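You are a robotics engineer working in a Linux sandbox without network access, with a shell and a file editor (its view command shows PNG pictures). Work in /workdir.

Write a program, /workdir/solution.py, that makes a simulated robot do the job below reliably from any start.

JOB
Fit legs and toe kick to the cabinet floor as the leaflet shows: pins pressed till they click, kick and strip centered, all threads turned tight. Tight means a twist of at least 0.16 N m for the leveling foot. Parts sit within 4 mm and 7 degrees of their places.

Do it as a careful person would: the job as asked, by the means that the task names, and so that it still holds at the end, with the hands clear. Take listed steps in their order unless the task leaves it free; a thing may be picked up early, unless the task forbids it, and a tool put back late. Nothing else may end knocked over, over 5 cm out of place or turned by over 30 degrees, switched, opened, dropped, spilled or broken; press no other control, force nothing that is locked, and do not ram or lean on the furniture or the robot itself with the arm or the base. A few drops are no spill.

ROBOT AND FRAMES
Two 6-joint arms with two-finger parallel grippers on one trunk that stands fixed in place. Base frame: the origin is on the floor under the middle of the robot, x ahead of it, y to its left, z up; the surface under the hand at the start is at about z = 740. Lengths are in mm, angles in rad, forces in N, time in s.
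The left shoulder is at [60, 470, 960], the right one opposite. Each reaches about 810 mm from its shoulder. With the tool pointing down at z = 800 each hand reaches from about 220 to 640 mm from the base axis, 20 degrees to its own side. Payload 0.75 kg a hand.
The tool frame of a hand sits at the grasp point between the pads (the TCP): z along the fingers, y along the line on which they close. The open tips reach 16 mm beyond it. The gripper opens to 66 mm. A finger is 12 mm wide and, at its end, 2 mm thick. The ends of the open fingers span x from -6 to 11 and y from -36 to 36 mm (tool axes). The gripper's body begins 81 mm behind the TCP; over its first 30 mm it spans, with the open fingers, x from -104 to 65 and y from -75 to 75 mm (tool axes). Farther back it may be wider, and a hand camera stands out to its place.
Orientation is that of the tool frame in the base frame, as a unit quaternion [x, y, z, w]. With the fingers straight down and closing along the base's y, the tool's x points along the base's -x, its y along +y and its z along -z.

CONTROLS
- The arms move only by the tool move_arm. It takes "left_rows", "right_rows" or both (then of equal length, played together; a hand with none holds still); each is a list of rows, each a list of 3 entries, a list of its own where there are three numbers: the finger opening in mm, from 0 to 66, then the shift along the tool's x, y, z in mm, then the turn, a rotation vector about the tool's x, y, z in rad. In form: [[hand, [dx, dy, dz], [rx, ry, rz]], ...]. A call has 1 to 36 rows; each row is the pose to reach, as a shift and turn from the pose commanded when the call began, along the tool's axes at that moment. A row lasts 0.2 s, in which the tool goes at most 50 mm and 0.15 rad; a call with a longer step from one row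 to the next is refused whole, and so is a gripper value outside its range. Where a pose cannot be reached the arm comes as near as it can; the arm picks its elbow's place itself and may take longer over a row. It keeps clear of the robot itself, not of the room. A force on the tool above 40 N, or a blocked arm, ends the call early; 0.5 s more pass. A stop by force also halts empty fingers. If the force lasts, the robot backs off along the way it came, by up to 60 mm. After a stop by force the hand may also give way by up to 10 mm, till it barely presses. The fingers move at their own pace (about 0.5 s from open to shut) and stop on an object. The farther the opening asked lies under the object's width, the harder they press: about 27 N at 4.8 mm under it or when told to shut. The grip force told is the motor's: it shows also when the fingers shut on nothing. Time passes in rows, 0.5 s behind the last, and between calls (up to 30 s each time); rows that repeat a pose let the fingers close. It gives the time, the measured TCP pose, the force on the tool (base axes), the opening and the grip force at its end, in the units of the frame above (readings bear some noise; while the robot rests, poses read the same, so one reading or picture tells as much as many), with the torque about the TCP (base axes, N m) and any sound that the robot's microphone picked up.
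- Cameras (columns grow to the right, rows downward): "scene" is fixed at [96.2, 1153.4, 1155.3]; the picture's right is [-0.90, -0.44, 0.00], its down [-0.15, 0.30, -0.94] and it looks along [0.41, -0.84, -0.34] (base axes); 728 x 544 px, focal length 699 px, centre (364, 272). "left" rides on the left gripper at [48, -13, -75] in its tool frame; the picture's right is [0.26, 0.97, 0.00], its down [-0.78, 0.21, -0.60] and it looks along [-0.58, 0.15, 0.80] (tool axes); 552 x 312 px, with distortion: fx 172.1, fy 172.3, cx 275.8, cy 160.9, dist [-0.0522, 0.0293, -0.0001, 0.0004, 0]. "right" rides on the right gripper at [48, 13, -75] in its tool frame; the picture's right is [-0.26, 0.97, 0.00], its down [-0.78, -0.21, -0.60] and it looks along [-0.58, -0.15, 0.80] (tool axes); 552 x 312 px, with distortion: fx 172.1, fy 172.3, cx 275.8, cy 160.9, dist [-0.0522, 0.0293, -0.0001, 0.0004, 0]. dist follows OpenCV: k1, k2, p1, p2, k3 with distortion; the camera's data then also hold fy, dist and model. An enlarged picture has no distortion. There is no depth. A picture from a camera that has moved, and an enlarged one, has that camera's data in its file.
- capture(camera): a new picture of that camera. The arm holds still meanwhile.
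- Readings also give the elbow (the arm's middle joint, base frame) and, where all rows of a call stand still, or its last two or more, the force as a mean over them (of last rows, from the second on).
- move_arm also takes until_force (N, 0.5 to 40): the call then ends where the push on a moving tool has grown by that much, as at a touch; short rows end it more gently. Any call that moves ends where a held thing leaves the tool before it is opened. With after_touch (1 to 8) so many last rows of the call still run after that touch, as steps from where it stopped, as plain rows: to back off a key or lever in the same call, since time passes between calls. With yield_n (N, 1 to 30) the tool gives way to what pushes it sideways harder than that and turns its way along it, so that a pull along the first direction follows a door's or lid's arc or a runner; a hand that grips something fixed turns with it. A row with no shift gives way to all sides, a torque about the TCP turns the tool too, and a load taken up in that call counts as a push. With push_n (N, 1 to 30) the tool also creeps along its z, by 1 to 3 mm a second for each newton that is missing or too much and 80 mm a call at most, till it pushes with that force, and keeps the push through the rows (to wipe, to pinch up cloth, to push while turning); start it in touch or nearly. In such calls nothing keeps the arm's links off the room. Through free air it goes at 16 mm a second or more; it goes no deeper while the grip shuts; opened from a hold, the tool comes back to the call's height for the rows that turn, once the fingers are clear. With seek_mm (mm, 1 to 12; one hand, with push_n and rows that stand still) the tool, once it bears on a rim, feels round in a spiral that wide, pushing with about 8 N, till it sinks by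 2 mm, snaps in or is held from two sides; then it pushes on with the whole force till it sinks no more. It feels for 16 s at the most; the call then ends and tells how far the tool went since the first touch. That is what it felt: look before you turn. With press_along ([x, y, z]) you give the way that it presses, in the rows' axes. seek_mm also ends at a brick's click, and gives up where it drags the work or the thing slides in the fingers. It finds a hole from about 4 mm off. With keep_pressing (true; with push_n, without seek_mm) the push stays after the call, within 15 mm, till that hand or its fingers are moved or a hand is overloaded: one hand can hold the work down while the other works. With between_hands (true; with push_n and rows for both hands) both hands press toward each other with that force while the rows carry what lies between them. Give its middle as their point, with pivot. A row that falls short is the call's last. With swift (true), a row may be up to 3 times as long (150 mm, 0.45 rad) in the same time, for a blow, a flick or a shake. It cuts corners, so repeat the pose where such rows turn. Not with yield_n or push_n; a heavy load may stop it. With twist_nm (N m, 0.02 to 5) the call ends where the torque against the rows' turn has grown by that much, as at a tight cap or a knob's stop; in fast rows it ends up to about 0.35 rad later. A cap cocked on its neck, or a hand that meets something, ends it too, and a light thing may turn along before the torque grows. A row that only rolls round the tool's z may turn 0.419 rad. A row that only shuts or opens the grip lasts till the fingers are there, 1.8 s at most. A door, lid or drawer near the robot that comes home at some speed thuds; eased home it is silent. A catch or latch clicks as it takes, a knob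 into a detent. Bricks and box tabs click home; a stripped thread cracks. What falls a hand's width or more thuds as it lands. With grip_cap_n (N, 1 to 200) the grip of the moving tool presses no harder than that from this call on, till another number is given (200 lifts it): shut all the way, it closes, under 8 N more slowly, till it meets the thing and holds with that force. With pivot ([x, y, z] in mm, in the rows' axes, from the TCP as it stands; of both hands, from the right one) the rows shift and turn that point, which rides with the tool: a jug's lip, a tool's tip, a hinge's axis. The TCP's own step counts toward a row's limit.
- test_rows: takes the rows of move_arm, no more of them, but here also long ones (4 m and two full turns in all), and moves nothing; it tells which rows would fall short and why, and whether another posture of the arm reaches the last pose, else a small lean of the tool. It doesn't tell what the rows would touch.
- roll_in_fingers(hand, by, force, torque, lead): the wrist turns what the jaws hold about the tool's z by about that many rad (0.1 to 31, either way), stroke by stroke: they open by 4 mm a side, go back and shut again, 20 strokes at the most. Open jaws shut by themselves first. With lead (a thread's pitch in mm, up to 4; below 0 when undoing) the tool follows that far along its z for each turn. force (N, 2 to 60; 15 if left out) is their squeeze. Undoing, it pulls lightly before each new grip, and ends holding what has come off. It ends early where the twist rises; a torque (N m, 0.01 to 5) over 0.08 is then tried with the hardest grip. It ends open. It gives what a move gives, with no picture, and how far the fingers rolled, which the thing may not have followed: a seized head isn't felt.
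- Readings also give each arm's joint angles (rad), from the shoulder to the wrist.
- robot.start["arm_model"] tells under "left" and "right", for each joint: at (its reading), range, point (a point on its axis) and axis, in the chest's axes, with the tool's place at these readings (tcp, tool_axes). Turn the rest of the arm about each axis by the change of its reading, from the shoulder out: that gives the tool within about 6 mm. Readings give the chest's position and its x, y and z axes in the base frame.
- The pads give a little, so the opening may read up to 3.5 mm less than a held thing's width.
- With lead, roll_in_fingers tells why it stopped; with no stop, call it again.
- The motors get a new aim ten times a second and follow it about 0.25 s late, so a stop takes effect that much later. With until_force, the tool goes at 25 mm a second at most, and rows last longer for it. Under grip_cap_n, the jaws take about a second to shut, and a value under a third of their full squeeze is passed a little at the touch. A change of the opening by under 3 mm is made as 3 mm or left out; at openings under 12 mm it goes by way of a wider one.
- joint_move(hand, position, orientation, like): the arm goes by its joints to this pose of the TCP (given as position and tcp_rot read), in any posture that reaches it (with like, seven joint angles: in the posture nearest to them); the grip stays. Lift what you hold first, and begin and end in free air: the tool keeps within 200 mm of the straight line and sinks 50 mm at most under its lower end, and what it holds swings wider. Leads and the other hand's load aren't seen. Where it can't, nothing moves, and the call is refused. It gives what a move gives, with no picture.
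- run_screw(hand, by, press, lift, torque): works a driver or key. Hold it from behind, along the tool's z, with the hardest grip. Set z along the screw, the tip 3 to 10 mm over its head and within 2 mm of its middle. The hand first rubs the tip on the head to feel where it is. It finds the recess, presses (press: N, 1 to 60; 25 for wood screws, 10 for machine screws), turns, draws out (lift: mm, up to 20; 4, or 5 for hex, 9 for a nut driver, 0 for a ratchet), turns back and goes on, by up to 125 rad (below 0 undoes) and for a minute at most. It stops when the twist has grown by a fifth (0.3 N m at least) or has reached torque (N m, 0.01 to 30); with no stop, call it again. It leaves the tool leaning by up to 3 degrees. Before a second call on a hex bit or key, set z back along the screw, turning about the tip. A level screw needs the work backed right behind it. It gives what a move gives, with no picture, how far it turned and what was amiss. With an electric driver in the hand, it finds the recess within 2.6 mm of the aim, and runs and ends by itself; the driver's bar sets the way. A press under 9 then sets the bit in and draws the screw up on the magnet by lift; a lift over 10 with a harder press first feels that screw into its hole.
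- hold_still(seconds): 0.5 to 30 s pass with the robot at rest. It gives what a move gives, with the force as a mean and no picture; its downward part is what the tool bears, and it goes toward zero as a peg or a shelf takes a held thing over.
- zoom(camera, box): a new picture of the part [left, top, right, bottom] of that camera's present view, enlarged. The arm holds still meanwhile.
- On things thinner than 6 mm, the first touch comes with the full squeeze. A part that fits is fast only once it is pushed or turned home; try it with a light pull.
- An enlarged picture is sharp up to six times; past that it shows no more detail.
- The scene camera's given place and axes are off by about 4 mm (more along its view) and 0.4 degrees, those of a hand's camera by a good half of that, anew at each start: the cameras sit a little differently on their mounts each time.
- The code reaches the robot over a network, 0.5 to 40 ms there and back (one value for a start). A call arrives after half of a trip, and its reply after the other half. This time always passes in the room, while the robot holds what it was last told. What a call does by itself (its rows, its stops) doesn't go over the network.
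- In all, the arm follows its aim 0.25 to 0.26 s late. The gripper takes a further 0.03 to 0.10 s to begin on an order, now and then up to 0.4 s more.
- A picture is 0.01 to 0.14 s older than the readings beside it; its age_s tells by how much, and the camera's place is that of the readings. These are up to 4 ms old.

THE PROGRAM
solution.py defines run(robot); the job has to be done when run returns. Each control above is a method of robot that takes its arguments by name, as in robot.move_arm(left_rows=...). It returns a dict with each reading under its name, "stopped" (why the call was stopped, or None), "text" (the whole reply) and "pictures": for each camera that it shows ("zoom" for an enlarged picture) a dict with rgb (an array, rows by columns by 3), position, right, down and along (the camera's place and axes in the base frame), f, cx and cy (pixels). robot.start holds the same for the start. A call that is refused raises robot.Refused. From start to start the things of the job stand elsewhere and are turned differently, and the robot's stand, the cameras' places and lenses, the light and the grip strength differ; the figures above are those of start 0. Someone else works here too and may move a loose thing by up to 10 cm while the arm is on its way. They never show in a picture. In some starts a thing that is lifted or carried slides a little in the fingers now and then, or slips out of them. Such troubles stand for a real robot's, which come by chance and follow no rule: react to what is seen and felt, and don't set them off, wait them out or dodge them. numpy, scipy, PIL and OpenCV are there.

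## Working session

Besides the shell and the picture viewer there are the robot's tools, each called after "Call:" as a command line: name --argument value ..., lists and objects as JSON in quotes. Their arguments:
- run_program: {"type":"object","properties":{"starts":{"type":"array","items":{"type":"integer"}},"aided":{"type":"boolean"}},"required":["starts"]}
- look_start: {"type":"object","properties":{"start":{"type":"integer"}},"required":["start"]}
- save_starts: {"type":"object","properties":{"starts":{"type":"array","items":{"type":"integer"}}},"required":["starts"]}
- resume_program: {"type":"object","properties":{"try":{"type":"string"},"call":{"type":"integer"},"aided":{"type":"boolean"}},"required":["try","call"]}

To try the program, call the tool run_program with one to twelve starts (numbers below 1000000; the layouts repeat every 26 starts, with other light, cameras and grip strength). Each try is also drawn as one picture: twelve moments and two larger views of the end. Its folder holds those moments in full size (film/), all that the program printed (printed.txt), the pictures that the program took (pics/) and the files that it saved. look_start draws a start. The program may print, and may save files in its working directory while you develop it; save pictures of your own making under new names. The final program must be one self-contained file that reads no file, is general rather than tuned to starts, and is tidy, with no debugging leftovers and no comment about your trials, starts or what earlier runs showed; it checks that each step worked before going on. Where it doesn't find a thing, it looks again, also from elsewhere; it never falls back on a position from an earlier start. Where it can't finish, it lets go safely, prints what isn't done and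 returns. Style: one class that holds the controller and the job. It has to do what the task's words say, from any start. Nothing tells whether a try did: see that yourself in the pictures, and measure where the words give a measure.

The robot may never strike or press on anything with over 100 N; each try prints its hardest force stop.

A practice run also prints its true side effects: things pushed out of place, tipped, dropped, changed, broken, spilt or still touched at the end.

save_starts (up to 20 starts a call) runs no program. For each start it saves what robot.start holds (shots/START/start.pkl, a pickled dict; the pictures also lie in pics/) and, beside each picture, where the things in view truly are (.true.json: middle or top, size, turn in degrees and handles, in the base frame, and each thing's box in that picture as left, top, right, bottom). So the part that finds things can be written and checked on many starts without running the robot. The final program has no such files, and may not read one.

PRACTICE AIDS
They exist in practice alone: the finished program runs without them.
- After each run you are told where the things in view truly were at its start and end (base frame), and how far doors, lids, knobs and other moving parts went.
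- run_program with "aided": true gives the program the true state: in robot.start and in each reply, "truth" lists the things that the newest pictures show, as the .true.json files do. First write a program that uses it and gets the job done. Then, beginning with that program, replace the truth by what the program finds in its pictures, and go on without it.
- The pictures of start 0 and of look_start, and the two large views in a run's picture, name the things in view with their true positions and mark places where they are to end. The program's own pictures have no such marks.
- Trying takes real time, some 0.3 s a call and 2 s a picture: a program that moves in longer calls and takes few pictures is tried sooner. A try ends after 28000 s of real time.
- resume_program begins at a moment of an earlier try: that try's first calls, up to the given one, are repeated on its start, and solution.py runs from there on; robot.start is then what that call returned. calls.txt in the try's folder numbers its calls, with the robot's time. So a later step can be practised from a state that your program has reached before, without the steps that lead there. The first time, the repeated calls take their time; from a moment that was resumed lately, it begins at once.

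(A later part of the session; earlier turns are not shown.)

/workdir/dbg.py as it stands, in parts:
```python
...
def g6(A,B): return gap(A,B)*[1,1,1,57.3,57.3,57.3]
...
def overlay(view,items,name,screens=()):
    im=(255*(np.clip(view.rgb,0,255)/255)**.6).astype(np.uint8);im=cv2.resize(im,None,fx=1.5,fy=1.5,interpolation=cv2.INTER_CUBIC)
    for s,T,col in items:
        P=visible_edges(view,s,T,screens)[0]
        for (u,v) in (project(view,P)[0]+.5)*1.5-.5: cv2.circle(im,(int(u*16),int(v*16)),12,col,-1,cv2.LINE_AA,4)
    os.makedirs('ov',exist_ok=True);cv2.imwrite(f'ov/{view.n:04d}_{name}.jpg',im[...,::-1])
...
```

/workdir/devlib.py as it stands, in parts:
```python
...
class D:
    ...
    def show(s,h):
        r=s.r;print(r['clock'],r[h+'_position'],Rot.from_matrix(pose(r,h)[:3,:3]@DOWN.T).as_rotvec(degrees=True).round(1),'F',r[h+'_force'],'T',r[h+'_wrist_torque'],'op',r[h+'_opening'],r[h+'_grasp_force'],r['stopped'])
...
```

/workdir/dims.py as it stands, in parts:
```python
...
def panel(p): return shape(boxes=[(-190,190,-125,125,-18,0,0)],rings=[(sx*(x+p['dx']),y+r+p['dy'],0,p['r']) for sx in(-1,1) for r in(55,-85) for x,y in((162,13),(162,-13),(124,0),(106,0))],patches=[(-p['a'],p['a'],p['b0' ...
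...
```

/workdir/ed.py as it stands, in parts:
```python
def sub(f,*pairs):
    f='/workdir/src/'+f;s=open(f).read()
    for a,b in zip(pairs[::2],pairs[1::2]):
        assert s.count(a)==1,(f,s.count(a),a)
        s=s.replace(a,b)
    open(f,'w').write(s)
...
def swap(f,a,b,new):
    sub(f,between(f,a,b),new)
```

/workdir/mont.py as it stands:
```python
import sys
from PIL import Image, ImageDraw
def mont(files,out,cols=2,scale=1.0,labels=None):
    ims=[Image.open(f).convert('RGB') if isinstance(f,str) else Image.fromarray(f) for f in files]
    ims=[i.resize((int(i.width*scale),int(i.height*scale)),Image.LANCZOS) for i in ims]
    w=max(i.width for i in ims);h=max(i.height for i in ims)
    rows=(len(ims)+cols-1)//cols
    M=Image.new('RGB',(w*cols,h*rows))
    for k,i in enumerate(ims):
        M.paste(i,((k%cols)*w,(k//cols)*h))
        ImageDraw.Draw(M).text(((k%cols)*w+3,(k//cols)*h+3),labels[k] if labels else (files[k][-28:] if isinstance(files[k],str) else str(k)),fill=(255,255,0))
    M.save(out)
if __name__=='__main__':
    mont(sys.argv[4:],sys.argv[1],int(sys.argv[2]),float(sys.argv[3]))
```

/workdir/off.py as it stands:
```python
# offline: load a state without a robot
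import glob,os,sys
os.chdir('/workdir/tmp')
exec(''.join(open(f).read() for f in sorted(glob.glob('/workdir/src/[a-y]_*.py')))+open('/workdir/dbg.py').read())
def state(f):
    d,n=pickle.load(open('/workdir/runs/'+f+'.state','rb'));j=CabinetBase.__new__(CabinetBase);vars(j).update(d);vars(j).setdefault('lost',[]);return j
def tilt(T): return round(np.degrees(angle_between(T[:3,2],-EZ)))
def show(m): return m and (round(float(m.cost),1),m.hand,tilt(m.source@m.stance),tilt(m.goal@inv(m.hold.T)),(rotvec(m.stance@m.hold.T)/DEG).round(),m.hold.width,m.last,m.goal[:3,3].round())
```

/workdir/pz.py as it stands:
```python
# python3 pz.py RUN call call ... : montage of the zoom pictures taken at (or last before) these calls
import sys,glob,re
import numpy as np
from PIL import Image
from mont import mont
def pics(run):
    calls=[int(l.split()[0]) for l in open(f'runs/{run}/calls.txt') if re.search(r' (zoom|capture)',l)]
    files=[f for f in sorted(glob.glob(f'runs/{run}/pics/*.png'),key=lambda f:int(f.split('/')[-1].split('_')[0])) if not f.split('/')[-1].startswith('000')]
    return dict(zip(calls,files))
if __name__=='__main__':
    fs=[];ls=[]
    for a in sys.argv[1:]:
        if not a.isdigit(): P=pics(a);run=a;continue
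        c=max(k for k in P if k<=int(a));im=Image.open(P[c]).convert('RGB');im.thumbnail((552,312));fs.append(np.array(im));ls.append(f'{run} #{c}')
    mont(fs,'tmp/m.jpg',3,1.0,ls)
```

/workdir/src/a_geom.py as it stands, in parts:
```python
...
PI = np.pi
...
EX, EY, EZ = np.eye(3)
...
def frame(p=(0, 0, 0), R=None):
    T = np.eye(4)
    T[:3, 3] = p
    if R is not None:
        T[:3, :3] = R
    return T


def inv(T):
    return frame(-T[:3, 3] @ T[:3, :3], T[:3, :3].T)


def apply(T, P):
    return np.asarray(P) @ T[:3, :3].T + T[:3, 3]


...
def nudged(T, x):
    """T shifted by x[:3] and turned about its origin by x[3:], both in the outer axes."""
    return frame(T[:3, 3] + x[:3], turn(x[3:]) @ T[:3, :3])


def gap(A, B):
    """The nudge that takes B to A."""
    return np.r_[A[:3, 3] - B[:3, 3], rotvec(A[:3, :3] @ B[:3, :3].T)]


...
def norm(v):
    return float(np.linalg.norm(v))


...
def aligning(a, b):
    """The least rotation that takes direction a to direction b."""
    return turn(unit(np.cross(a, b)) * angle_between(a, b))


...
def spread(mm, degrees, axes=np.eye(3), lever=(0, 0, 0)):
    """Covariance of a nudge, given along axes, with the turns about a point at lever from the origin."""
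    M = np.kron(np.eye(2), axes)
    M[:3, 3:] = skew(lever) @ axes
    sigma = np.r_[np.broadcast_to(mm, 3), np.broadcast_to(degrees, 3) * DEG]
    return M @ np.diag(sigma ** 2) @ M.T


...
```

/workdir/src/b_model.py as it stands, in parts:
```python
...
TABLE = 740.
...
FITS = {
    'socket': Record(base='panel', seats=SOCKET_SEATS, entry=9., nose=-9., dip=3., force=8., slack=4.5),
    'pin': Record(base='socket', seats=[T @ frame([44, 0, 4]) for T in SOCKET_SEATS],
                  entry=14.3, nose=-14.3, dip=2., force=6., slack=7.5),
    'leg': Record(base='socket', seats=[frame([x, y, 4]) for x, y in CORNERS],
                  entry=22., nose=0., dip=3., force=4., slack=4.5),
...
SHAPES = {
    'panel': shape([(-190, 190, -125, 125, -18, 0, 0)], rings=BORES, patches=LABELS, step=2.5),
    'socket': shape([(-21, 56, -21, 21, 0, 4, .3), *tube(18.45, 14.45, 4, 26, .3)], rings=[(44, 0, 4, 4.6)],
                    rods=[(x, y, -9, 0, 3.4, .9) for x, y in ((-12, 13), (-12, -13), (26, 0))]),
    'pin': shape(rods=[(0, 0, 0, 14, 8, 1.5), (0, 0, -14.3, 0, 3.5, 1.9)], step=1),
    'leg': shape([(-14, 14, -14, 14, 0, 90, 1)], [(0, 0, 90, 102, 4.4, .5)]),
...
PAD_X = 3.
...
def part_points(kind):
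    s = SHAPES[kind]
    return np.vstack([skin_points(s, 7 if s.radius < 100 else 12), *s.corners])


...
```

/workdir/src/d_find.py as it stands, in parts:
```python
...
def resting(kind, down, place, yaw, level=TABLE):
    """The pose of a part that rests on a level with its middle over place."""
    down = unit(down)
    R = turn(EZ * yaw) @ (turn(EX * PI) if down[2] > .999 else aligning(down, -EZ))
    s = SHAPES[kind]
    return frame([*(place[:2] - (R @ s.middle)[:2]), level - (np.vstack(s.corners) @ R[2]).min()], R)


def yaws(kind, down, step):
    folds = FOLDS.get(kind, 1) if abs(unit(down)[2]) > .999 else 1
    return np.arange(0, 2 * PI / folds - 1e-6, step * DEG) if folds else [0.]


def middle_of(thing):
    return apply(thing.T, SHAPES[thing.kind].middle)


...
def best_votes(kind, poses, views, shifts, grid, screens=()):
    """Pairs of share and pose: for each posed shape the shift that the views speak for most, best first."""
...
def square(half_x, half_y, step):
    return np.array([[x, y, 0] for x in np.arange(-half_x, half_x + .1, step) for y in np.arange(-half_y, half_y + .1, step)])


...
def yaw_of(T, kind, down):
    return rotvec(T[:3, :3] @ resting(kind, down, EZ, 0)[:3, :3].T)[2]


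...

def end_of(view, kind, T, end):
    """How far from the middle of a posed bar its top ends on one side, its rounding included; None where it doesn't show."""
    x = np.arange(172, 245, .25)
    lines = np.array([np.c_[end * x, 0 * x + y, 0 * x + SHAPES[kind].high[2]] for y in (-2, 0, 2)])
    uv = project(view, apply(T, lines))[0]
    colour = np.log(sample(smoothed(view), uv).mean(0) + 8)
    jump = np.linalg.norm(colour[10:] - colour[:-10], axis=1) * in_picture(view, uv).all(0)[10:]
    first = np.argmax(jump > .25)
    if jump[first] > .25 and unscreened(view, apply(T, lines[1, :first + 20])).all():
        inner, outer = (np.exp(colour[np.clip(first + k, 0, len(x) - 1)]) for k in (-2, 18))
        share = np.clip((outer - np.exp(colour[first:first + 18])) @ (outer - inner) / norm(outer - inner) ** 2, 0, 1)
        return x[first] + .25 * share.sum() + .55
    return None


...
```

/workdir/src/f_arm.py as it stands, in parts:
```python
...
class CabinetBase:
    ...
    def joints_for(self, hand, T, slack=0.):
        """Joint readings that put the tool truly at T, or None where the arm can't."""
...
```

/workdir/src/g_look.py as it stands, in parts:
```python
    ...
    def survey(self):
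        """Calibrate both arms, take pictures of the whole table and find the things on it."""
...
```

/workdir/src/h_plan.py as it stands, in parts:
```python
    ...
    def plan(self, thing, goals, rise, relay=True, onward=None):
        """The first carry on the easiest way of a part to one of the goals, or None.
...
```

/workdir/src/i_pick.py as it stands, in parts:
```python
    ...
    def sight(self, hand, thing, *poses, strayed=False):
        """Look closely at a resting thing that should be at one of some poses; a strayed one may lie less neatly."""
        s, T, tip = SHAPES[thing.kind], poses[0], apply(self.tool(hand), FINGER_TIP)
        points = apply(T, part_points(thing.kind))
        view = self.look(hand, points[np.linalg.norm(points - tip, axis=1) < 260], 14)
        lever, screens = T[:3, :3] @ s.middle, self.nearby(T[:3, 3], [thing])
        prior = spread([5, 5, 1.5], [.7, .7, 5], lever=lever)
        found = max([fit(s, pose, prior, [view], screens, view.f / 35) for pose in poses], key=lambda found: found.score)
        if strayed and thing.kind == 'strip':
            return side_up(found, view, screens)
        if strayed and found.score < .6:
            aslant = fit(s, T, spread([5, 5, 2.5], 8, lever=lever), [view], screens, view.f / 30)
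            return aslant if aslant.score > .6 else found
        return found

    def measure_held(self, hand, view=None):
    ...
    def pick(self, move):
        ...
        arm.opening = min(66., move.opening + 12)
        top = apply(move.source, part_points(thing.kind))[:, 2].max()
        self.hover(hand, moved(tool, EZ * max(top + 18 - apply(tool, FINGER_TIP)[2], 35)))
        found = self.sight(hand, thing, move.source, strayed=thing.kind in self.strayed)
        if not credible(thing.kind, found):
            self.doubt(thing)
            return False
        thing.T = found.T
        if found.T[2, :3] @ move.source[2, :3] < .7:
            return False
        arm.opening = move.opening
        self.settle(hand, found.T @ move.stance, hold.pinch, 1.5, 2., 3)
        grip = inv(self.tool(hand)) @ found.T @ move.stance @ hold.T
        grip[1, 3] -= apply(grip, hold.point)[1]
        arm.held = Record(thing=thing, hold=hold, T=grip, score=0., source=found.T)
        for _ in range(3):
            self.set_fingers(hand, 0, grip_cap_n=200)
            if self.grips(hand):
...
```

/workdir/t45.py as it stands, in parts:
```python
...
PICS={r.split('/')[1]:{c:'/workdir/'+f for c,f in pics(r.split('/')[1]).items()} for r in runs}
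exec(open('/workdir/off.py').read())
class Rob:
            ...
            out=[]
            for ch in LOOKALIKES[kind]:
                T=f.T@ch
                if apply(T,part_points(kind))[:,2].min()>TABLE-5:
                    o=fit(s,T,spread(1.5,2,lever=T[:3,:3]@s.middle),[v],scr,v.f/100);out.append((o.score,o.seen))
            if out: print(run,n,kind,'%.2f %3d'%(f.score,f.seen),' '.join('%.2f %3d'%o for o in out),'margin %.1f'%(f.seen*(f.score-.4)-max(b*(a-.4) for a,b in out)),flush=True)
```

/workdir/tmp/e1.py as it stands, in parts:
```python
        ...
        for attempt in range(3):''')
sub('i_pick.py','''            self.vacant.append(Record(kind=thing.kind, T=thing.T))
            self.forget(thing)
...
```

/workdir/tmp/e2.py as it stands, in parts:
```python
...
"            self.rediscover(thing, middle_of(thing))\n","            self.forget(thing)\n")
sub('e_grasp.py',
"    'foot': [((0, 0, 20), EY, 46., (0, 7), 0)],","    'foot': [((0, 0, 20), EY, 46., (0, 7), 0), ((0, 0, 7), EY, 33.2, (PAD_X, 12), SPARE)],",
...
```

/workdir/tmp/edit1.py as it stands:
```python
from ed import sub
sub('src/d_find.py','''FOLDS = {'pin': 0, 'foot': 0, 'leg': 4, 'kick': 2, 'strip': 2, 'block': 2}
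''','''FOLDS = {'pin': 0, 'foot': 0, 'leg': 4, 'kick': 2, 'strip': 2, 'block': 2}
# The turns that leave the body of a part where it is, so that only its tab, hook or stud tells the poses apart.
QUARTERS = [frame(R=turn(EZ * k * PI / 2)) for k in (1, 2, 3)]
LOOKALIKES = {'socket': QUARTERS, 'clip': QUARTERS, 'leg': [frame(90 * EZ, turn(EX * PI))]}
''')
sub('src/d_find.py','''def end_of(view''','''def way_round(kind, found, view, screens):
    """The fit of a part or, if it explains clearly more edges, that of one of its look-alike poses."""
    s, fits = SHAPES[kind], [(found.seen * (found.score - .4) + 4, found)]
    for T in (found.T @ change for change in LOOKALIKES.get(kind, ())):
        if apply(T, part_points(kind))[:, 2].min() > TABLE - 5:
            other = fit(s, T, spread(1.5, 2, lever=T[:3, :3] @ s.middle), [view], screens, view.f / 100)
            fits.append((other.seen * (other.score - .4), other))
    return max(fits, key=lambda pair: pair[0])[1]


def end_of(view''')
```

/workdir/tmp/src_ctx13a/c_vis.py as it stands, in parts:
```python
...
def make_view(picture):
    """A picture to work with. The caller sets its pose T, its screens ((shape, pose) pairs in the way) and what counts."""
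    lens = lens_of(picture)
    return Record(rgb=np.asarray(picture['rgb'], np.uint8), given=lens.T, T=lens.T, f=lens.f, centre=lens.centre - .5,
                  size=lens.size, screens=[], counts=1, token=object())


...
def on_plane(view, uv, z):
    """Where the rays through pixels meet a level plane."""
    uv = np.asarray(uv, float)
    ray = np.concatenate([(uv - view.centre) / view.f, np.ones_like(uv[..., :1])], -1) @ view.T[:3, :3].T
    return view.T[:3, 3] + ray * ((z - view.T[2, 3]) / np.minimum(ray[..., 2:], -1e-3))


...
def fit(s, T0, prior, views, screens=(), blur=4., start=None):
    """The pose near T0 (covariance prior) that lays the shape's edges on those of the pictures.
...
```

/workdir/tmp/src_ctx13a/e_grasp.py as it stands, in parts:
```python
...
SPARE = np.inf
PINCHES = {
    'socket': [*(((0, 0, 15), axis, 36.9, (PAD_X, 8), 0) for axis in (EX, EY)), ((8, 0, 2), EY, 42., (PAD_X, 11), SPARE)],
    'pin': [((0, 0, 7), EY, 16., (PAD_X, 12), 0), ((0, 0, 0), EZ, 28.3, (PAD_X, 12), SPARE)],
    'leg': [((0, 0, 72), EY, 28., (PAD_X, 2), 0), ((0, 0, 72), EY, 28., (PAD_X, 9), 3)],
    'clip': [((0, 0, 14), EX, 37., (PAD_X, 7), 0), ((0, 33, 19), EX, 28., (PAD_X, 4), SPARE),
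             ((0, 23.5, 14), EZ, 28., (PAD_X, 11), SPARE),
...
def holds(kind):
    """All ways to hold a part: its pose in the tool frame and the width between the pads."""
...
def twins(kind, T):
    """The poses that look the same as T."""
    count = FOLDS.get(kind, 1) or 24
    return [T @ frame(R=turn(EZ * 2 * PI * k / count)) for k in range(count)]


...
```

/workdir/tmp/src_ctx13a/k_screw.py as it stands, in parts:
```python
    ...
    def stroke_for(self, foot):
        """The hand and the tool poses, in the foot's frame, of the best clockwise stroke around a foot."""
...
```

```bash
cd /workdir; sed -i "s#'src/d_find.py'#'d_find.py'#" tmp/edit1.py; PYTHONPATH=. python3 tmp/edit1.py
(python3 t45.py 0 > tmp/la0.txt 2>&1 &  python3 t45.py 1 > tmp/la1.txt 2>&1; wait); cat tmp/la0.txt tmp/la1.txt | awk '{print $NF, $0}' | sort -n | cut -d' ' -f2- | head -30; cat tmp/la?.txt | wc -l
```

```text
045_start42 101 socket 0.87 237 0.68 269 0.63 285 0.62 247 margin 36.5
045_start40 171 socket 0.86 251 0.67 272 0.63 287 0.59 260 margin 43.0
043_start33 424 clip 0.67 273 0.48 302 0.51 268 0.45 318 margin 43.4
045_start51 101 socket 0.79 339 0.70 235 0.57 313 0.70 275 margin 48.9
043_start30 481 clip 0.65 293 0.36 324 0.49 239 0.39 328 margin 50.9
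043_start30 147 socket 0.77 332 0.64 224 0.50 301 0.66 268 margin 53.9
045_start28 532 clip 0.80 283 0.51 322 0.66 229 0.56 301 margin 54.5
045_start27 454 clip 0.70 251 0.41 259 0.46 242 0.49 228 margin 55.8
043_start30 454 clip 0.69 293 0.42 330 0.52 249 0.44 311 margin 56.1
045_start51 161 socket 0.87 287 0.68 283 0.60 316 0.60 254 margin 56.7
043_start33 81 socket 0.75 313 0.55 327 0.51 338 0.56 260 margin 58.3
043_start33 102 socket 0.83 287 0.47 345 0.58 351 0.51 366 margin 59.0
045_start27 144 socket 0.77 346 0.67 249 0.52 319 0.58 333 margin 59.8
045_start45 101 socket 0.82 297 0.65 253 0.69 224 0.64 216 margin 60.1
045_start45 460 clip 0.79 284 0.50 323 0.61 239 0.52 315 margin 61.0
043_start24 147 socket 0.74 351 0.60 260 0.48 329 0.57 326 margin 61.8
043_start41 146 socket 0.72 341 0.61 230 0.44 313 0.51 335 margin 61.8
043_start33 124 socket 0.76 314 0.55 330 0.52 337 0.56 260 margin 62.6
043_start35 145 socket 0.77 337 0.68 226 0.51 308 0.53 327 margin 62.7
043_start30 81 socket 0.78 347 0.55 350 0.67 247 0.53 322 margin 63.0
045_start51 453 clip 0.78 312 0.47 322 0.63 247 0.49 308 margin 63.4
045_start46 145 socket 0.77 347 0.67 234 0.51 289 0.57 320 margin 63.7
045_start28 104 socket 0.76 341 0.65 234 0.49 311 0.55 336 margin 64.3
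045_start28 161 socket 0.84 326 0.68 288 0.67 233 0.66 256 margin 64.3
043_start35 123 socket 0.79 308 0.57 320 0.54 328 0.60 247 margin 65.1
043_start24 81 socket 0.78 314 0.56 335 0.53 340 0.59 259 margin 65.2
045_start45 121 socket 0.77 332 0.53 330 0.65 238 0.51 315 margin 65.2
043_start26 104 socket 0.78 360 0.69 249 0.51 321 0.58 355 margin 65.3
043_start41 104 socket 0.73 340 0.60 228 0.46 312 0.50 335 margin 65.4
045_start27 81 socket 0.79 311 0.59 299 0.51 337 0.56 255 margin 65.4
110
```

```bash
cd /workdir; python3 - <<'E'
s=open('t45.py').read()
i=s.index("            out=[]")
s=s[:i]+'''            out=[]
            for ch in LOOKALIKES[kind]:
                T=f.T@ch
                if apply(T,part_points(kind))[:,2].min()>TABLE-5:
                    T=nudged(T,np.r_[np.random.randn(2)*1.5,0,0,0,np.random.randn()*.03])
                    o=fit(s,T,spread([5,5,1.5],[.7,.7,5],lever=T[:3,:3]@s.middle),[v],scr,v.f/35)
                    r=way_round(kind,o,v,scr);e=g6(r.T,f.T)
                    out.append('%s %.2f %.1f %.1f|'%('ok ' if norm(e[3:])<10 else 'BAD',o.score,norm(e[:3]),norm(e[3:])))
            if out: print(run,n,kind,*out,flush=True)
'''
open('t46.py','w').write(s)
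E
(python3 t46.py 0 > tmp/la0.txt 2>&1 &  python3 t46.py 1 > tmp/la1.txt 2>&1; wait); cat tmp/la?.txt | grep -c BAD; cat tmp/la?.txt | grep BAD; cat tmp/la?.txt | awk 'NR%8==0'; python3 pz.py 047_start70 81 047_start39 340 344 348 352 361
```

```text
5
043_start24 81 socket BAD 0.57 0.7 90.3| BAD 0.53 0.8 90.3| BAD 0.59 0.8 89.7|
043_start30 481 clip ok  0.36 0.1 0.1| BAD 0.40 3.6 179.8| ok  0.39 0.1 0.1|
043_start41 146 socket BAD 0.61 0.1 90.0| BAD 0.44 0.2 90.0| BAD 0.51 0.1 90.0|
043_start41 437 clip ok  0.46 0.1 0.1| BAD 0.54 0.5 179.9| ok  0.50 0.1 0.1|
045_start42 81 socket BAD 0.56 1.1 90.5| BAD 0.53 1.2 90.5| BAD 0.60 1.2 90.5|
043_start25 102 socket ok  0.56 0.0 0.0| ok  0.51 0.0 0.0| ok  0.60 0.0 0.0|
043_start29 472 clip ok  0.55 0.0 0.0| ok  0.49 0.0 0.0| ok  0.60 0.0 0.0|
043_start36 136 socket ok  0.56 0.0 0.1| ok  0.54 2.1 4.4| ok  0.54 0.0 0.1|
045_start27 454 clip ok  0.41 0.1 0.2| ok  0.48 0.1 0.3| ok  0.48 0.2 0.2|
045_start40 110 socket ok  0.47 0.1 0.1| ok  0.52 0.1 0.1| ok  0.51 0.1 0.2|
045_start45 485 clip ok  0.47 0.0 0.1| ok  0.27 0.0 0.1| ok  0.43 0.0 0.1|
043_start24 102 socket ok  0.65 0.0 0.0| ok  0.47 0.0 0.0| ok  0.54 0.0 0.0|
043_start26 424 clip ok  0.53 0.0 0.0| ok  0.69 0.0 0.0| ok  0.59 0.0 0.0|
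043_start35 81 socket ok  0.54 0.1 0.1| ok  0.50 0.1 0.1| ok  0.54 0.1 0.1|
043_start41 146 socket BAD 0.61 0.1 90.0| BAD 0.44 0.2 90.0| BAD 0.51 0.1 90.0|
045_start28 556 clip ok  0.51 0.0 0.0| ok  0.59 0.0 0.0| ok  0.49 0.0 0.0|
045_start42 125 socket ok  0.57 0.1 0.1| ok  0.66 0.1 0.1| ok  0.56 0.1 0.1|
045_start46 463 clip ok  0.49 0.0 0.1| ok  0.54 0.0 0.1| ok  0.51 0.0 0.1|
```

View /workdir/tmp/m.jpg

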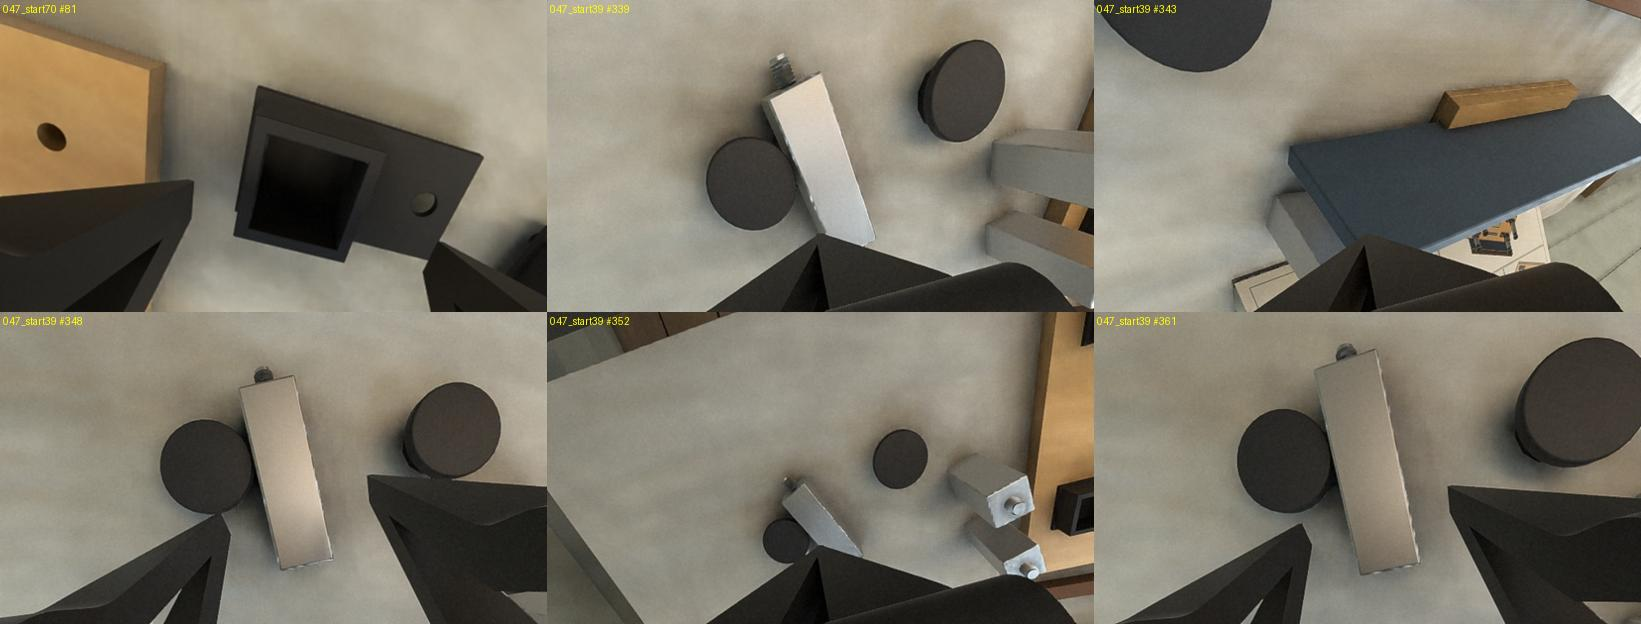

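```bash
cd /workdir; cat > tmp/edit2.py <<'E'
from ed import sub,swap
swap('d_find.py','def way_round','def end_of','''def way_round(kind, found, views, screens):
    """The fit of a part or, if it explains clearly more edges, that of one of its look-alike poses."""
    def lowest(T):
        return apply(T, part_points(kind))[:, 2].min()

    s, fits = SHAPES[kind], [(found.seen * (found.score - .4) + 2, found)]
    for T in (found.T @ change for change in LOOKALIKES.get(kind, ())):
        if lowest(T) > lowest(found.T) - 7:
            other = fit(s, T, spread(2.5, 2.5, lever=T[:3, :3] @ s.middle), views, screens, views[0].f / 60)
            fits.append((other.seen * (other.score - .4), other))
    return max(fits, key=lambda pair: pair[0])[1]


''')
E
PYTHONPATH=. python3 tmp/edit2.py; sed -i 's/way_round(kind,o,v,scr)/way_round(kind,o,[v],scr)/' t46.py
(python3 t46.py 0 > tmp/la0.txt 2>&1 &  python3 t46.py 1 > tmp/la1.txt 2>&1; wait); cat tmp/la?.txt | grep BAD; cat tmp/la?.txt | wc -l
cat > t47.py <<'E'
import json,re,sys,glob
from pz import pics
PICS={r:{c:'/workdir/'+f for c,f in pics(r).items()} for r in ('047_start39','047_start70')}
exec(open('/workdir/off.py').read())
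def load(r,c):
    f=PICS[r][c];d=json.load(open(f.replace('.png','.json')));d['rgb']=cv2.imread(f)[...,::-1];v=make_view(d);v.n=c;return v
print(sorted(c for c in PICS['047_start39'] if 300<c<400))
for r,c,kind,uv,down in (('047_start70',81,'socket',(340,180),-EZ),('047_start39',339,'leg',(270,160),EX),('047_start39',348,'leg',(285,160),EX),('047_start39',361,'leg',(272,150),EX)):
    v=load(r,c);s=SHAPES[kind];place=on_plane(v,uv,TABLE+20)
    if kind=='leg':
        Rm=aligning(EZ,EZ)
    poses=[resting(kind,down,place,y) for y in yaws(kind,down,6)]
    fs=[fit(s,T,spread(8,6,lever=T[:3,:3]@s.middle),[v],(),10) for _,T in best_votes(kind,poses,[v],square(24,24,3),3)[:10]]
    f=max(fs,key=lambda f:f.seen*(f.score-.4));print(r,c,'best %.2f %d'%(f.score,f.seen),f.T[:3,3],f.T[:3,2],f.T[:3,0])
    overlay(v,[(s,f.T,(0,255,0))],kind)
    for ch in LOOKALIKES[kind]:
        T=f.T@ch;o=fit(s,T,spread([5,5,1.5],[.7,.7,5],lever=T[:3,:3]@s.middle),[v],(),v.f/35)
        w=way_round(kind,o,[v],());print('   alt %.2f %d margin %.1f'%(o.score,o.seen,f.seen*(f.score-.4)-o.seen*(o.score-.4)),'->',g6(w.T,f.T))
E
rm -rf tmp/ov; python3 t47.py; python3 -c "
from mont import mont;import glob,numpy as np;from PIL import Image
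f=sorted(glob.glob('tmp/ov/*'));mont([np.array(Image.open(x)) for x in f],'tmp/m.jpg',2,1.0,f)"
```

```text
110
[302, 306, 310, 314, 325, 329, 333, 335, 337, 339, 341, 343, 345, 348, 350, 352, 354, 356, 358, 361, 366, 370, 373, 392]
047_start70 81 best 0.77 349 [304.7 343.  750.5] [0. 0. 1.] [ 0.  1. -0.]
   alt 0.59 258 margin 79.9 -> [ 0.  0. -0.  0. -0.  0.]
   alt 0.47 325 margin 107.0 -> [ 0.  0. -0.  0.  0.  0.]
   alt 0.55 334 margin 79.7 -> [ 0.  0. -0.  0. -0.  0.]
047_start39 339 best 0.69 209 [ 401.2 -322.6  759.9] [-0.9 -0.4 -0.1] [ 0.   0.1 -1. ]
   alt 0.65 179 margin 16.4 -> [-0.1  0.  -0.2 -0.1  0.6  0.2]
047_start39 348 best 0.88 170 [ 393.3 -321.9  756. ] [-0.9 -0.4 -0. ] [ 0.   0.1 -1. ]
   alt 0.80 176 margin 10.3 -> [ 0.1  0.   0.1 -0.   0.1 -0. ]
047_start39 361 best 0.82 170 [ 391.5 -322.8  753.8] [-0.9 -0.4 -0. ] [-0.   0.1 -1. ]
   alt 0.74 176 margin 11.5 -> [-0.  -0.  -0.   0.1 -0.   0. ]
```

View /workdir/tmp/m.jpg

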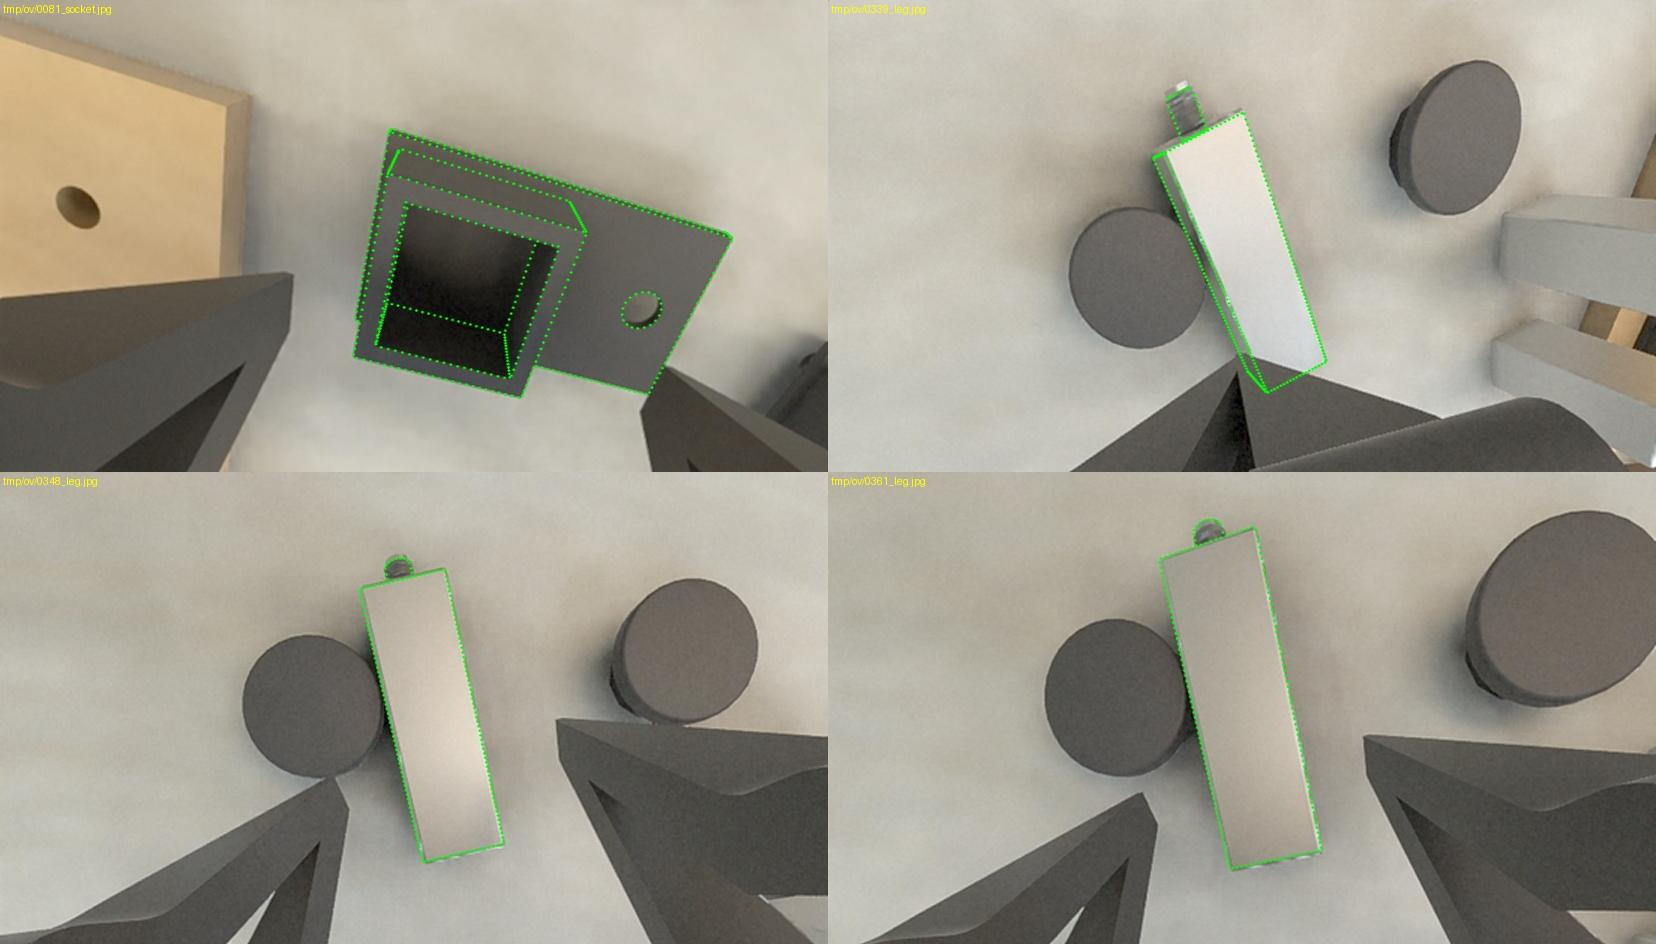

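```bash
cd /workdir; cat > tmp/edit3.py <<'E'
from ed import sub,swap
sub('i_pick.py','''            return aslant if aslant.score > .6 else found
        return found
''','''            found = aslant if aslant.score > .6 else found
        return way_round(thing.kind, found, [view], screens)
''','''        if found.T[2, :3] @ move.source[2, :3] < .7:
''','''        if norm(gap(found.T, move.source)[3:]) > PI / 4:
''')
sub('e_grasp.py','''    'leg': [((0, 0, 72), EY, 28., (PAD_X, 2), 0), ((0, 0, 72), EY, 28., (PAD_X, 9), 3)],
''','''    'leg': [((0, 0, 72), EY, 28., (PAD_X, 2), 0), ((0, 0, 72), EY, 28., (PAD_X, 9), 3),
            *(((0, 0, z), EY, 28., (PAD_X, 9), SPARE) for z in (14, 42, 84))],
''')
E
PYTHONPATH=. python3 tmp/edit3.py
cat > t48.py <<'E'
exec(open('/workdir/t47.py').read().split("print(sorted")[0])
j=state('035_start13/leg0')
for t in j.things:
    if t.kind in('leg','foot'): print(t.kind,middle_of(t),t.fitted)
v=load('047_start39',361)
for uv in((190,148),(480,85)): print(on_plane(v,uv,764))
leg=min((t for t in j.things if t.kind=='leg' and not t.fitted),key=lambda t:norm(middle_of(t)[:2]-[350,-340]))
s=SHAPES['leg'];place=on_plane(v,(272,150),TABLE+20)
poses=[resting('leg',EX,place,y) for y in yaws('leg',EX,6)]
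f=max([fit(s,T,spread(8,6,lever=T[:3,:3]@s.middle),[v],(),10) for _,T in best_votes('leg',poses,[v],square(24,24,3),3)[:10]],key=lambda f:f.seen*(f.score-.4))
leg.T=resting('leg',EX,apply(f.T,s.middle),yaw_of(f.T,'leg',EX))
feet=[t for t in j.things if t.kind=='foot']
for t,uv in zip(feet,((190,148),(480,85))): t.T=frame([*on_plane(v,uv,764)[:2],740])
print(apply(inv(leg.T),middle_of(feet[0])))
for slot in range(4):
    t0=time.time();m=j.plan(leg,twins('leg',j.panel.T@FITS['leg'].seats[slot]),52,True);print(show(m),m and (m.hold.point,m.opening),round(time.time()-t0,1))
E
python3 t48.py
```

```text
foot [ 522.5 -279.   752. ] False
foot [ 515.6 -195.3  752. ] False
foot [ 358.4 -390.6  752. ] False
foot [ 320.3 -286.7  752. ] False
leg [ 638.9 -145.2  791. ] False
leg [394.  182.4 813. ] True
leg [ 401.5 -196.3  791. ] False
leg [ 429.5 -305.6  791. ] False
[ 353.4 -381.   764. ]
[ 307.8 -266.2  764. ]
[ 2.  37.6 58.6]
(11.8, 'right', 0, 0, array([0., 0., 0.]), 28.0, False, array([376.,  -0., 772.])) ((0, 0, 14), np.float64(42.0)) 5.9
(11.2, 'right', 0, 0, array([0., 0., 0.]), 28.0, False, array([231.,  76., 772.])) ((0, 0, 14), np.float64(42.0)) 14.4
(11.6, 'right', 0, 0, array([0., 0., 0.]), 28.0, False, array([376.,  -0., 772.])) ((0, 0, 14), np.float64(42.0)) 8.3
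(11.2, 'right', 0, 0, array([0., 0., 0.]), 28.0, False, array([231.,  76., 772.])) ((0, 0, 14), np.float64(42.0)) 7.9
```

```bash
cd /workdir; cat > t49.py <<'E'
exec(open('/workdir/off.py').read())
import glob
full=list(PINCHES['leg'])
for f in sorted(glob.glob('/workdir/runs/04[35]_start*/pin3.state'))[int(sys.argv[1])::2]:
    j=state(f[14:-6]);out=[]
    for P in (full[:2],full):
        PINCHES['leg']=P;holds.cache_clear();holds('leg');t0=time.time();r=[]
        for slot,t in enumerate([t for t in j.things if t.kind=='leg']):
            goals=twins('leg',j.panel.T@FITS['leg'].seats[slot])
            m=j.plan(t,goals,52,False)
            if not m or m.cost>3: m=j.plan(t,goals,52,True)
            r.append(m and (round(float(m.cost),1),m.hold.point[2],int(m.last)))
        out.append((r,round(time.time()-t0,1)))
    print(f[14:25],len(holds('leg')),out[0][1],out[1][1],'same' if out[0][0]==out[1][0] else out,flush=True)
E
(python3 t49.py 0 > tmp/la0.txt 2>&1 &  python3 t49.py 1 > tmp/la1.txt 2>&1; wait); cat tmp/la?.txt
```

```text
043_start23 690 1.2 2.8 same
043_start25 690 1.1 2.5 same
043_start29 690 1.1 2.5 same
043_start33 690 1.1 2.6 same
043_start36 690 1.2 2.5 same
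045_start27 690 1.1 2.5 same
045_start31 690 1.1 2.5 same
045_start42 690 0.9 2.2 same
045_start46 690 1.4 3.3 same
045_start51 690 1.0 2.4 same
043_start24 690 1.0 2.4 same
043_start26 690 1.1 2.5 same
043_start30 690 1.4 3.1 same
043_start35 690 1.1 2.5 [([(3.6, 72, 0), (1.5, 72, 1), (6.3, 72, 0), (0.0, 72, 1)], 1.1), ([(3.6, 72, 0), (1.5, 72, 1), (6.2, 84, 0), (0.0, 72, 1)], 2.5)]
043_start41 690 1.3 3.0 same
045_start28 690 1.0 2.5 same
045_start32 690 1.2 2.6 [([(10.0, 72, 0), (1.9, 72, 1), (3.3, 72, 0), (0.0, 72, 1)], 1.2), ([(8.4, 84, 0), (1.9, 72, 1), (3.3, 72, 0), (0.0, 72, 1)], 2.6)]
045_start45 690 1.1 2.4 same
045_start47 690 1.1 2.7 same
```

```bash
cd /workdir; sed -i 's/for z in (14, 42, 84))/for z in (14, 42))/' src/e_grasp.py; cat > t50.py <<'E'
exec(open('/workdir/off.py').read())
import glob
np.set_printoptions(precision=2)
for f in sorted(glob.glob('/workdir/runs/04[35]_start*/survey.state')+glob.glob('/workdir/runs/039_start*/survey.state'))[int(sys.argv[1])::2]:
    j=state(f[14:-6]);out=[]
    for seat in FITS['foot'].seats:
        foot=Record(kind='foot',T=j.panel.T@seat@frame(5*EZ));hand,st=j.stroke_for(foot);st=frame(-EZ)@st@frame(5*EZ)
        q=np.array([j.joints_for(hand,T,.1) for T in frame(foot.T[:3,3])@st]);d=abs(np.diff(q,axis=0)).max(0)
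        out.append('%s%3d t%2d q2 %.2f q4 %.2f d2 %.2f d35 %.2f |'%(hand[0],len(st),tilt(st[0]),q[:,2].min(),q[:,4].min(),d[2],d[3:].max()))
    print(f[14:25].ljust(11),*out,flush=True)
E
(python3 t50.py 0 > tmp/la0.txt 2>&1 &  python3 t50.py 1 > tmp/la1.txt 2>&1; wait); cat tmp/la?.txt | sort
```

```text
039_start11 l 33 t 0 q2 1.65 q4 1.13 d2 0.00 d35 0.17 | l 16 t10 q2 0.53 q4 1.28 d2 0.10 d35 0.19 | l 33 t 0 q2 2.20 q4 0.96 d2 0.00 d35 0.17 | l 33 t 0 q2 1.29 q4 1.28 d2 0.00 d35 0.17 |
039_start12 l 33 t 0 q2 1.59 q4 1.13 d2 0.00 d35 0.17 | r 33 t 0 q2 1.27 q4 1.27 d2 0.00 d35 0.17 | l 33 t 0 q2 2.05 q4 0.98 d2 0.00 d35 0.17 | r 33 t 0 q2 1.68 q4 1.11 d2 0.00 d35 0.17 |
039_start13 l 33 t 0 q2 1.63 q4 1.12 d2 0.00 d35 0.17 | r 33 t 0 q2 1.41 q4 1.19 d2 0.00 d35 0.17 | l 33 t 0 q2 2.04 q4 0.98 d2 0.00 d35 0.17 | r 33 t 0 q2 1.81 q4 1.03 d2 0.00 d35 0.17 |
039_start14 l 33 t 0 q2 1.48 q4 1.16 d2 0.00 d35 0.17 | r 33 t 0 q2 0.68 q4 1.49 d2 0.00 d35 0.17 | l 33 t 0 q2 1.98 q4 0.97 d2 0.00 d35 0.17 | r 33 t 0 q2 1.42 q4 1.15 d2 0.00 d35 0.17 |
039_start20 l 33 t 0 q2 1.69 q4 1.12 d2 0.00 d35 0.17 | l 16 t20 q2 0.54 q4 0.99 d2 0.18 d35 0.23 | l 33 t 0 q2 2.21 q4 0.95 d2 0.00 d35 0.17 | l 33 t 0 q2 1.20 q4 1.32 d2 0.00 d35 0.17 |
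039_start21 l 33 t 0 q2 1.82 q4 1.04 d2 0.00 d35 0.17 | l 33 t 0 q2 0.85 q4 1.45 d2 0.00 d35 0.17 | l 33 t 0 q2 2.33 q4 0.91 d2 0.00 d35 0.17 | l 33 t 0 q2 1.44 q4 1.19 d2 0.00 d35 0.17 |
039_start22 l 33 t 0 q2 1.64 q4 1.10 d2 0.00 d35 0.17 | l 14 t25 q2 0.53 q4 0.85 d2 0.21 d35 0.26 | l 33 t 0 q2 2.16 q4 0.93 d2 0.00 d35 0.17 | l 33 t 0 q2 1.07 q4 1.34 d2 0.00 d35 0.17 |
039_start43 l 33 t 0 q2 1.38 q4 1.25 d2 0.00 d35 0.17 | r 33 t 0 q2 0.85 q4 1.44 d2 0.00 d35 0.18 | l 33 t 0 q2 1.95 q4 1.03 d2 0.00 d35 0.17 | r 33 t 0 q2 1.42 q4 1.19 d2 0.00 d35 0.18 |
039_start44 l 33 t 0 q2 1.48 q4 1.21 d2 0.00 d35 0.17 | r 18 t 5 q2 0.55 q4 1.37 d2 0.05 d35 0.18 | l 33 t 0 q2 2.01 q4 1.01 d2 0.00 d35 0.17 | r 33 t 0 q2 1.32 q4 1.21 d2 0.00 d35 0.17 |
039_start8/ l 33 t 0 q2 1.93 q4 0.97 d2 0.00 d35 0.17 | l 33 t 0 q2 0.63 q4 1.53 d2 0.00 d35 0.17 | l 33 t 0 q2 2.35 q4 0.88 d2 0.00 d35 0.17 | l 33 t 0 q2 1.22 q4 1.25 d2 0.00 d35 0.17 |
043_start23 l 33 t 0 q2 1.69 q4 1.07 d2 0.00 d35 0.17 | r 15 t30 q2 0.54 q4 0.70 d2 0.24 d35 0.31 | l 33 t 0 q2 2.15 q4 0.92 d2 0.00 d35 0.17 | l 33 t 0 q2 0.76 q4 1.48 d2 0.00 d35 0.17 |
043_start24 l 33 t 0 q2 1.70 q4 1.08 d2 0.00 d35 0.17 | l 32 t 0 q2 0.59 q4 1.56 d2 0.00 d35 0.17 | l 33 t 0 q2 2.24 q4 0.92 d2 0.00 d35 0.17 | l 33 t 0 q2 1.34 q4 1.22 d2 0.00 d35 0.17 |
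043_start25 l 33 t 0 q2 1.46 q4 1.22 d2 0.00 d35 0.17 | r 16 t25 q2 0.52 q4 0.83 d2 0.22 d35 0.27 | l 33 t 0 q2 2.00 q4 1.02 d2 0.00 d35 0.17 | r 33 t 0 q2 1.21 q4 1.29 d2 0.00 d35 0.17 |
043_start26 l 33 t 0 q2 1.67 q4 1.09 d2 0.00 d35 0.17 | l 33 t 0 q2 0.67 q4 1.53 d2 0.00 d35 0.17 | l 33 t 0 q2 2.22 q4 0.91 d2 0.00 d35 0.17 | l 33 t 0 q2 1.41 q4 1.19 d2 0.00 d35 0.17 |
043_start29 l 33 t 0 q2 1.50 q4 1.16 d2 0.00 d35 0.17 | r 33 t 0 q2 0.67 q4 1.55 d2 0.00 d35 0.17 | l 33 t 0 q2 2.05 q4 0.96 d2 0.00 d35 0.17 | l 33 t 0 q2 0.75 q4 1.49 d2 0.00 d35 0.17 |
043_start30 l 33 t 0 q2 1.79 q4 1.01 d2 0.00 d35 0.17 | l 33 t 0 q2 0.89 q4 1.39 d2 0.00 d35 0.17 | l 33 t 0 q2 2.31 q4 0.87 d2 0.00 d35 0.17 | l 33 t 0 q2 1.49 q4 1.13 d2 0.00 d35 0.17 |
043_start33 l 33 t 0 q2 1.71 q4 1.13 d2 0.00 d35 0.17 | r 31 t 0 q2 0.58 q4 1.57 d2 0.00 d35 0.17 | l 33 t 0 q2 2.20 q4 0.97 d2 0.00 d35 0.17 | l 33 t 0 q2 1.05 q4 1.41 d2 0.00 d35 0.17 |
043_start35 l 33 t 0 q2 1.70 q4 1.08 d2 0.00 d35 0.17 | l 15 t25 q2 0.52 q4 0.83 d2 0.22 d35 0.26 | l 33 t 0 q2 2.20 q4 0.93 d2 0.00 d35 0.17 | l 33 t 0 q2 1.08 q4 1.34 d2 0.00 d35 0.17 |
043_start36 l 33 t 0 q2 1.73 q4 1.06 d2 0.00 d35 0.17 | l 15 t15 q2 0.56 q4 1.10 d2 0.13 d35 0.21 | l 33 t 0 q2 2.23 q4 0.91 d2 0.00 d35 0.17 | l 33 t 0 q2 1.17 q4 1.29 d2 0.00 d35 0.17 |
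043_start41 l 33 t 0 q2 1.71 q4 1.09 d2 0.00 d35 0.17 | l 33 t 0 q2 0.76 q4 1.50 d2 0.00 d35 0.17 | l 33 t 0 q2 2.25 q4 0.93 d2 0.00 d35 0.17 | l 33 t 0 q2 1.44 q4 1.20 d2 0.00 d35 0.17 |
045_start27 l 33 t 0 q2 1.67 q4 1.13 d2 0.00 d35 0.17 | l 16 t10 q2 0.53 q4 1.28 d2 0.10 d35 0.19 | l 33 t 0 q2 2.21 q4 0.96 d2 0.00 d35 0.17 | l 33 t 0 q2 1.27 q4 1.29 d2 0.00 d35 0.17 |
045_start28 l 33 t 0 q2 1.53 q4 1.13 d2 0.00 d35 0.17 | r 16 t10 q2 0.55 q4 1.29 d2 0.10 d35 0.19 | l 33 t 0 q2 2.05 q4 0.94 d2 0.00 d35 0.17 | l 33 t 0 q2 0.60 q4 1.54 d2 0.00 d35 0.17 |
045_start31 l 33 t 0 q2 1.55 q4 1.13 d2 0.00 d35 0.17 | r 33 t 0 q2 0.80 q4 1.52 d2 0.00 d35 0.17 | l 33 t 0 q2 2.07 q4 0.95 d2 0.00 d35 0.17 | l 33 t 0 q2 0.67 q4 1.53 d2 0.00 d35 0.17 |
045_start32 l 33 t 0 q2 1.64 q4 1.10 d2 0.00 d35 0.17 | l 17 t20 q2 0.54 q4 0.92 d2 0.18 d35 0.24 | l 33 t 0 q2 2.19 q4 0.92 d2 0.00 d35 0.17 | l 33 t 0 q2 1.30 q4 1.23 d2 0.00 d35 0.17 |
045_start40 l 33 t 0 q2 1.49 q4 1.16 d2 0.00 d35 0.17 | r 33 t 0 q2 0.73 q4 1.46 d2 0.00 d35 0.17 | l 33 t 0 q2 1.99 q4 0.97 d2 0.00 d35 0.17 | r 33 t 0 q2 1.44 q4 1.15 d2 0.00 d35 0.17 |
045_start42 l 33 t 0 q2 1.72 q4 1.06 d2 0.00 d35 0.17 | r 15 t25 q2 0.58 q4 0.81 d2 0.19 d35 0.26 | l 33 t 0 q2 2.20 q4 0.91 d2 0.00 d35 0.17 | l 33 t 0 q2 1.01 q4 1.36 d2 0.00 d35 0.17 |
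045_start45 l 33 t 0 q2 1.61 q4 1.14 d2 0.00 d35 0.17 | r 15 t25 q2 0.58 q4 0.89 d2 0.19 d35 0.26 | l 33 t 0 q2 2.15 q4 0.96 d2 0.00 d35 0.17 | l 33 t 0 q2 1.07 q4 1.37 d2 0.00 d35 0.17 |
045_start46 l 33 t 0 q2 1.69 q4 1.12 d2 0.00 d35 0.17 | l 16 t20 q2 0.54 q4 0.98 d2 0.17 d35 0.23 | l 33 t 0 q2 2.21 q4 0.95 d2 0.00 d35 0.17 | l 33 t 0 q2 1.20 q4 1.32 d2 0.00 d35 0.17 |
045_start47 l 33 t 0 q2 1.83 q4 1.04 d2 0.00 d35 0.17 | l 33 t 0 q2 0.85 q4 1.45 d2 0.00 d35 0.17 | l 33 t 0 q2 2.33 q4 0.91 d2 0.00 d35 0.17 | l 33 t 0 q2 1.44 q4 1.19 d2 0.00 d35 0.17 |
045_start51 l 33 t 0 q2 1.46 q4 1.22 d2 0.00 d35 0.17 | r 16 t25 q2 0.51 q4 0.83 d2 0.22 d35 0.27 | l 33 t 0 q2 2.00 q4 1.02 d2 0.00 d35 0.17 | r 33 t 0 q2 1.21 q4 1.29 d2 0.00 d35 0.17 |
```

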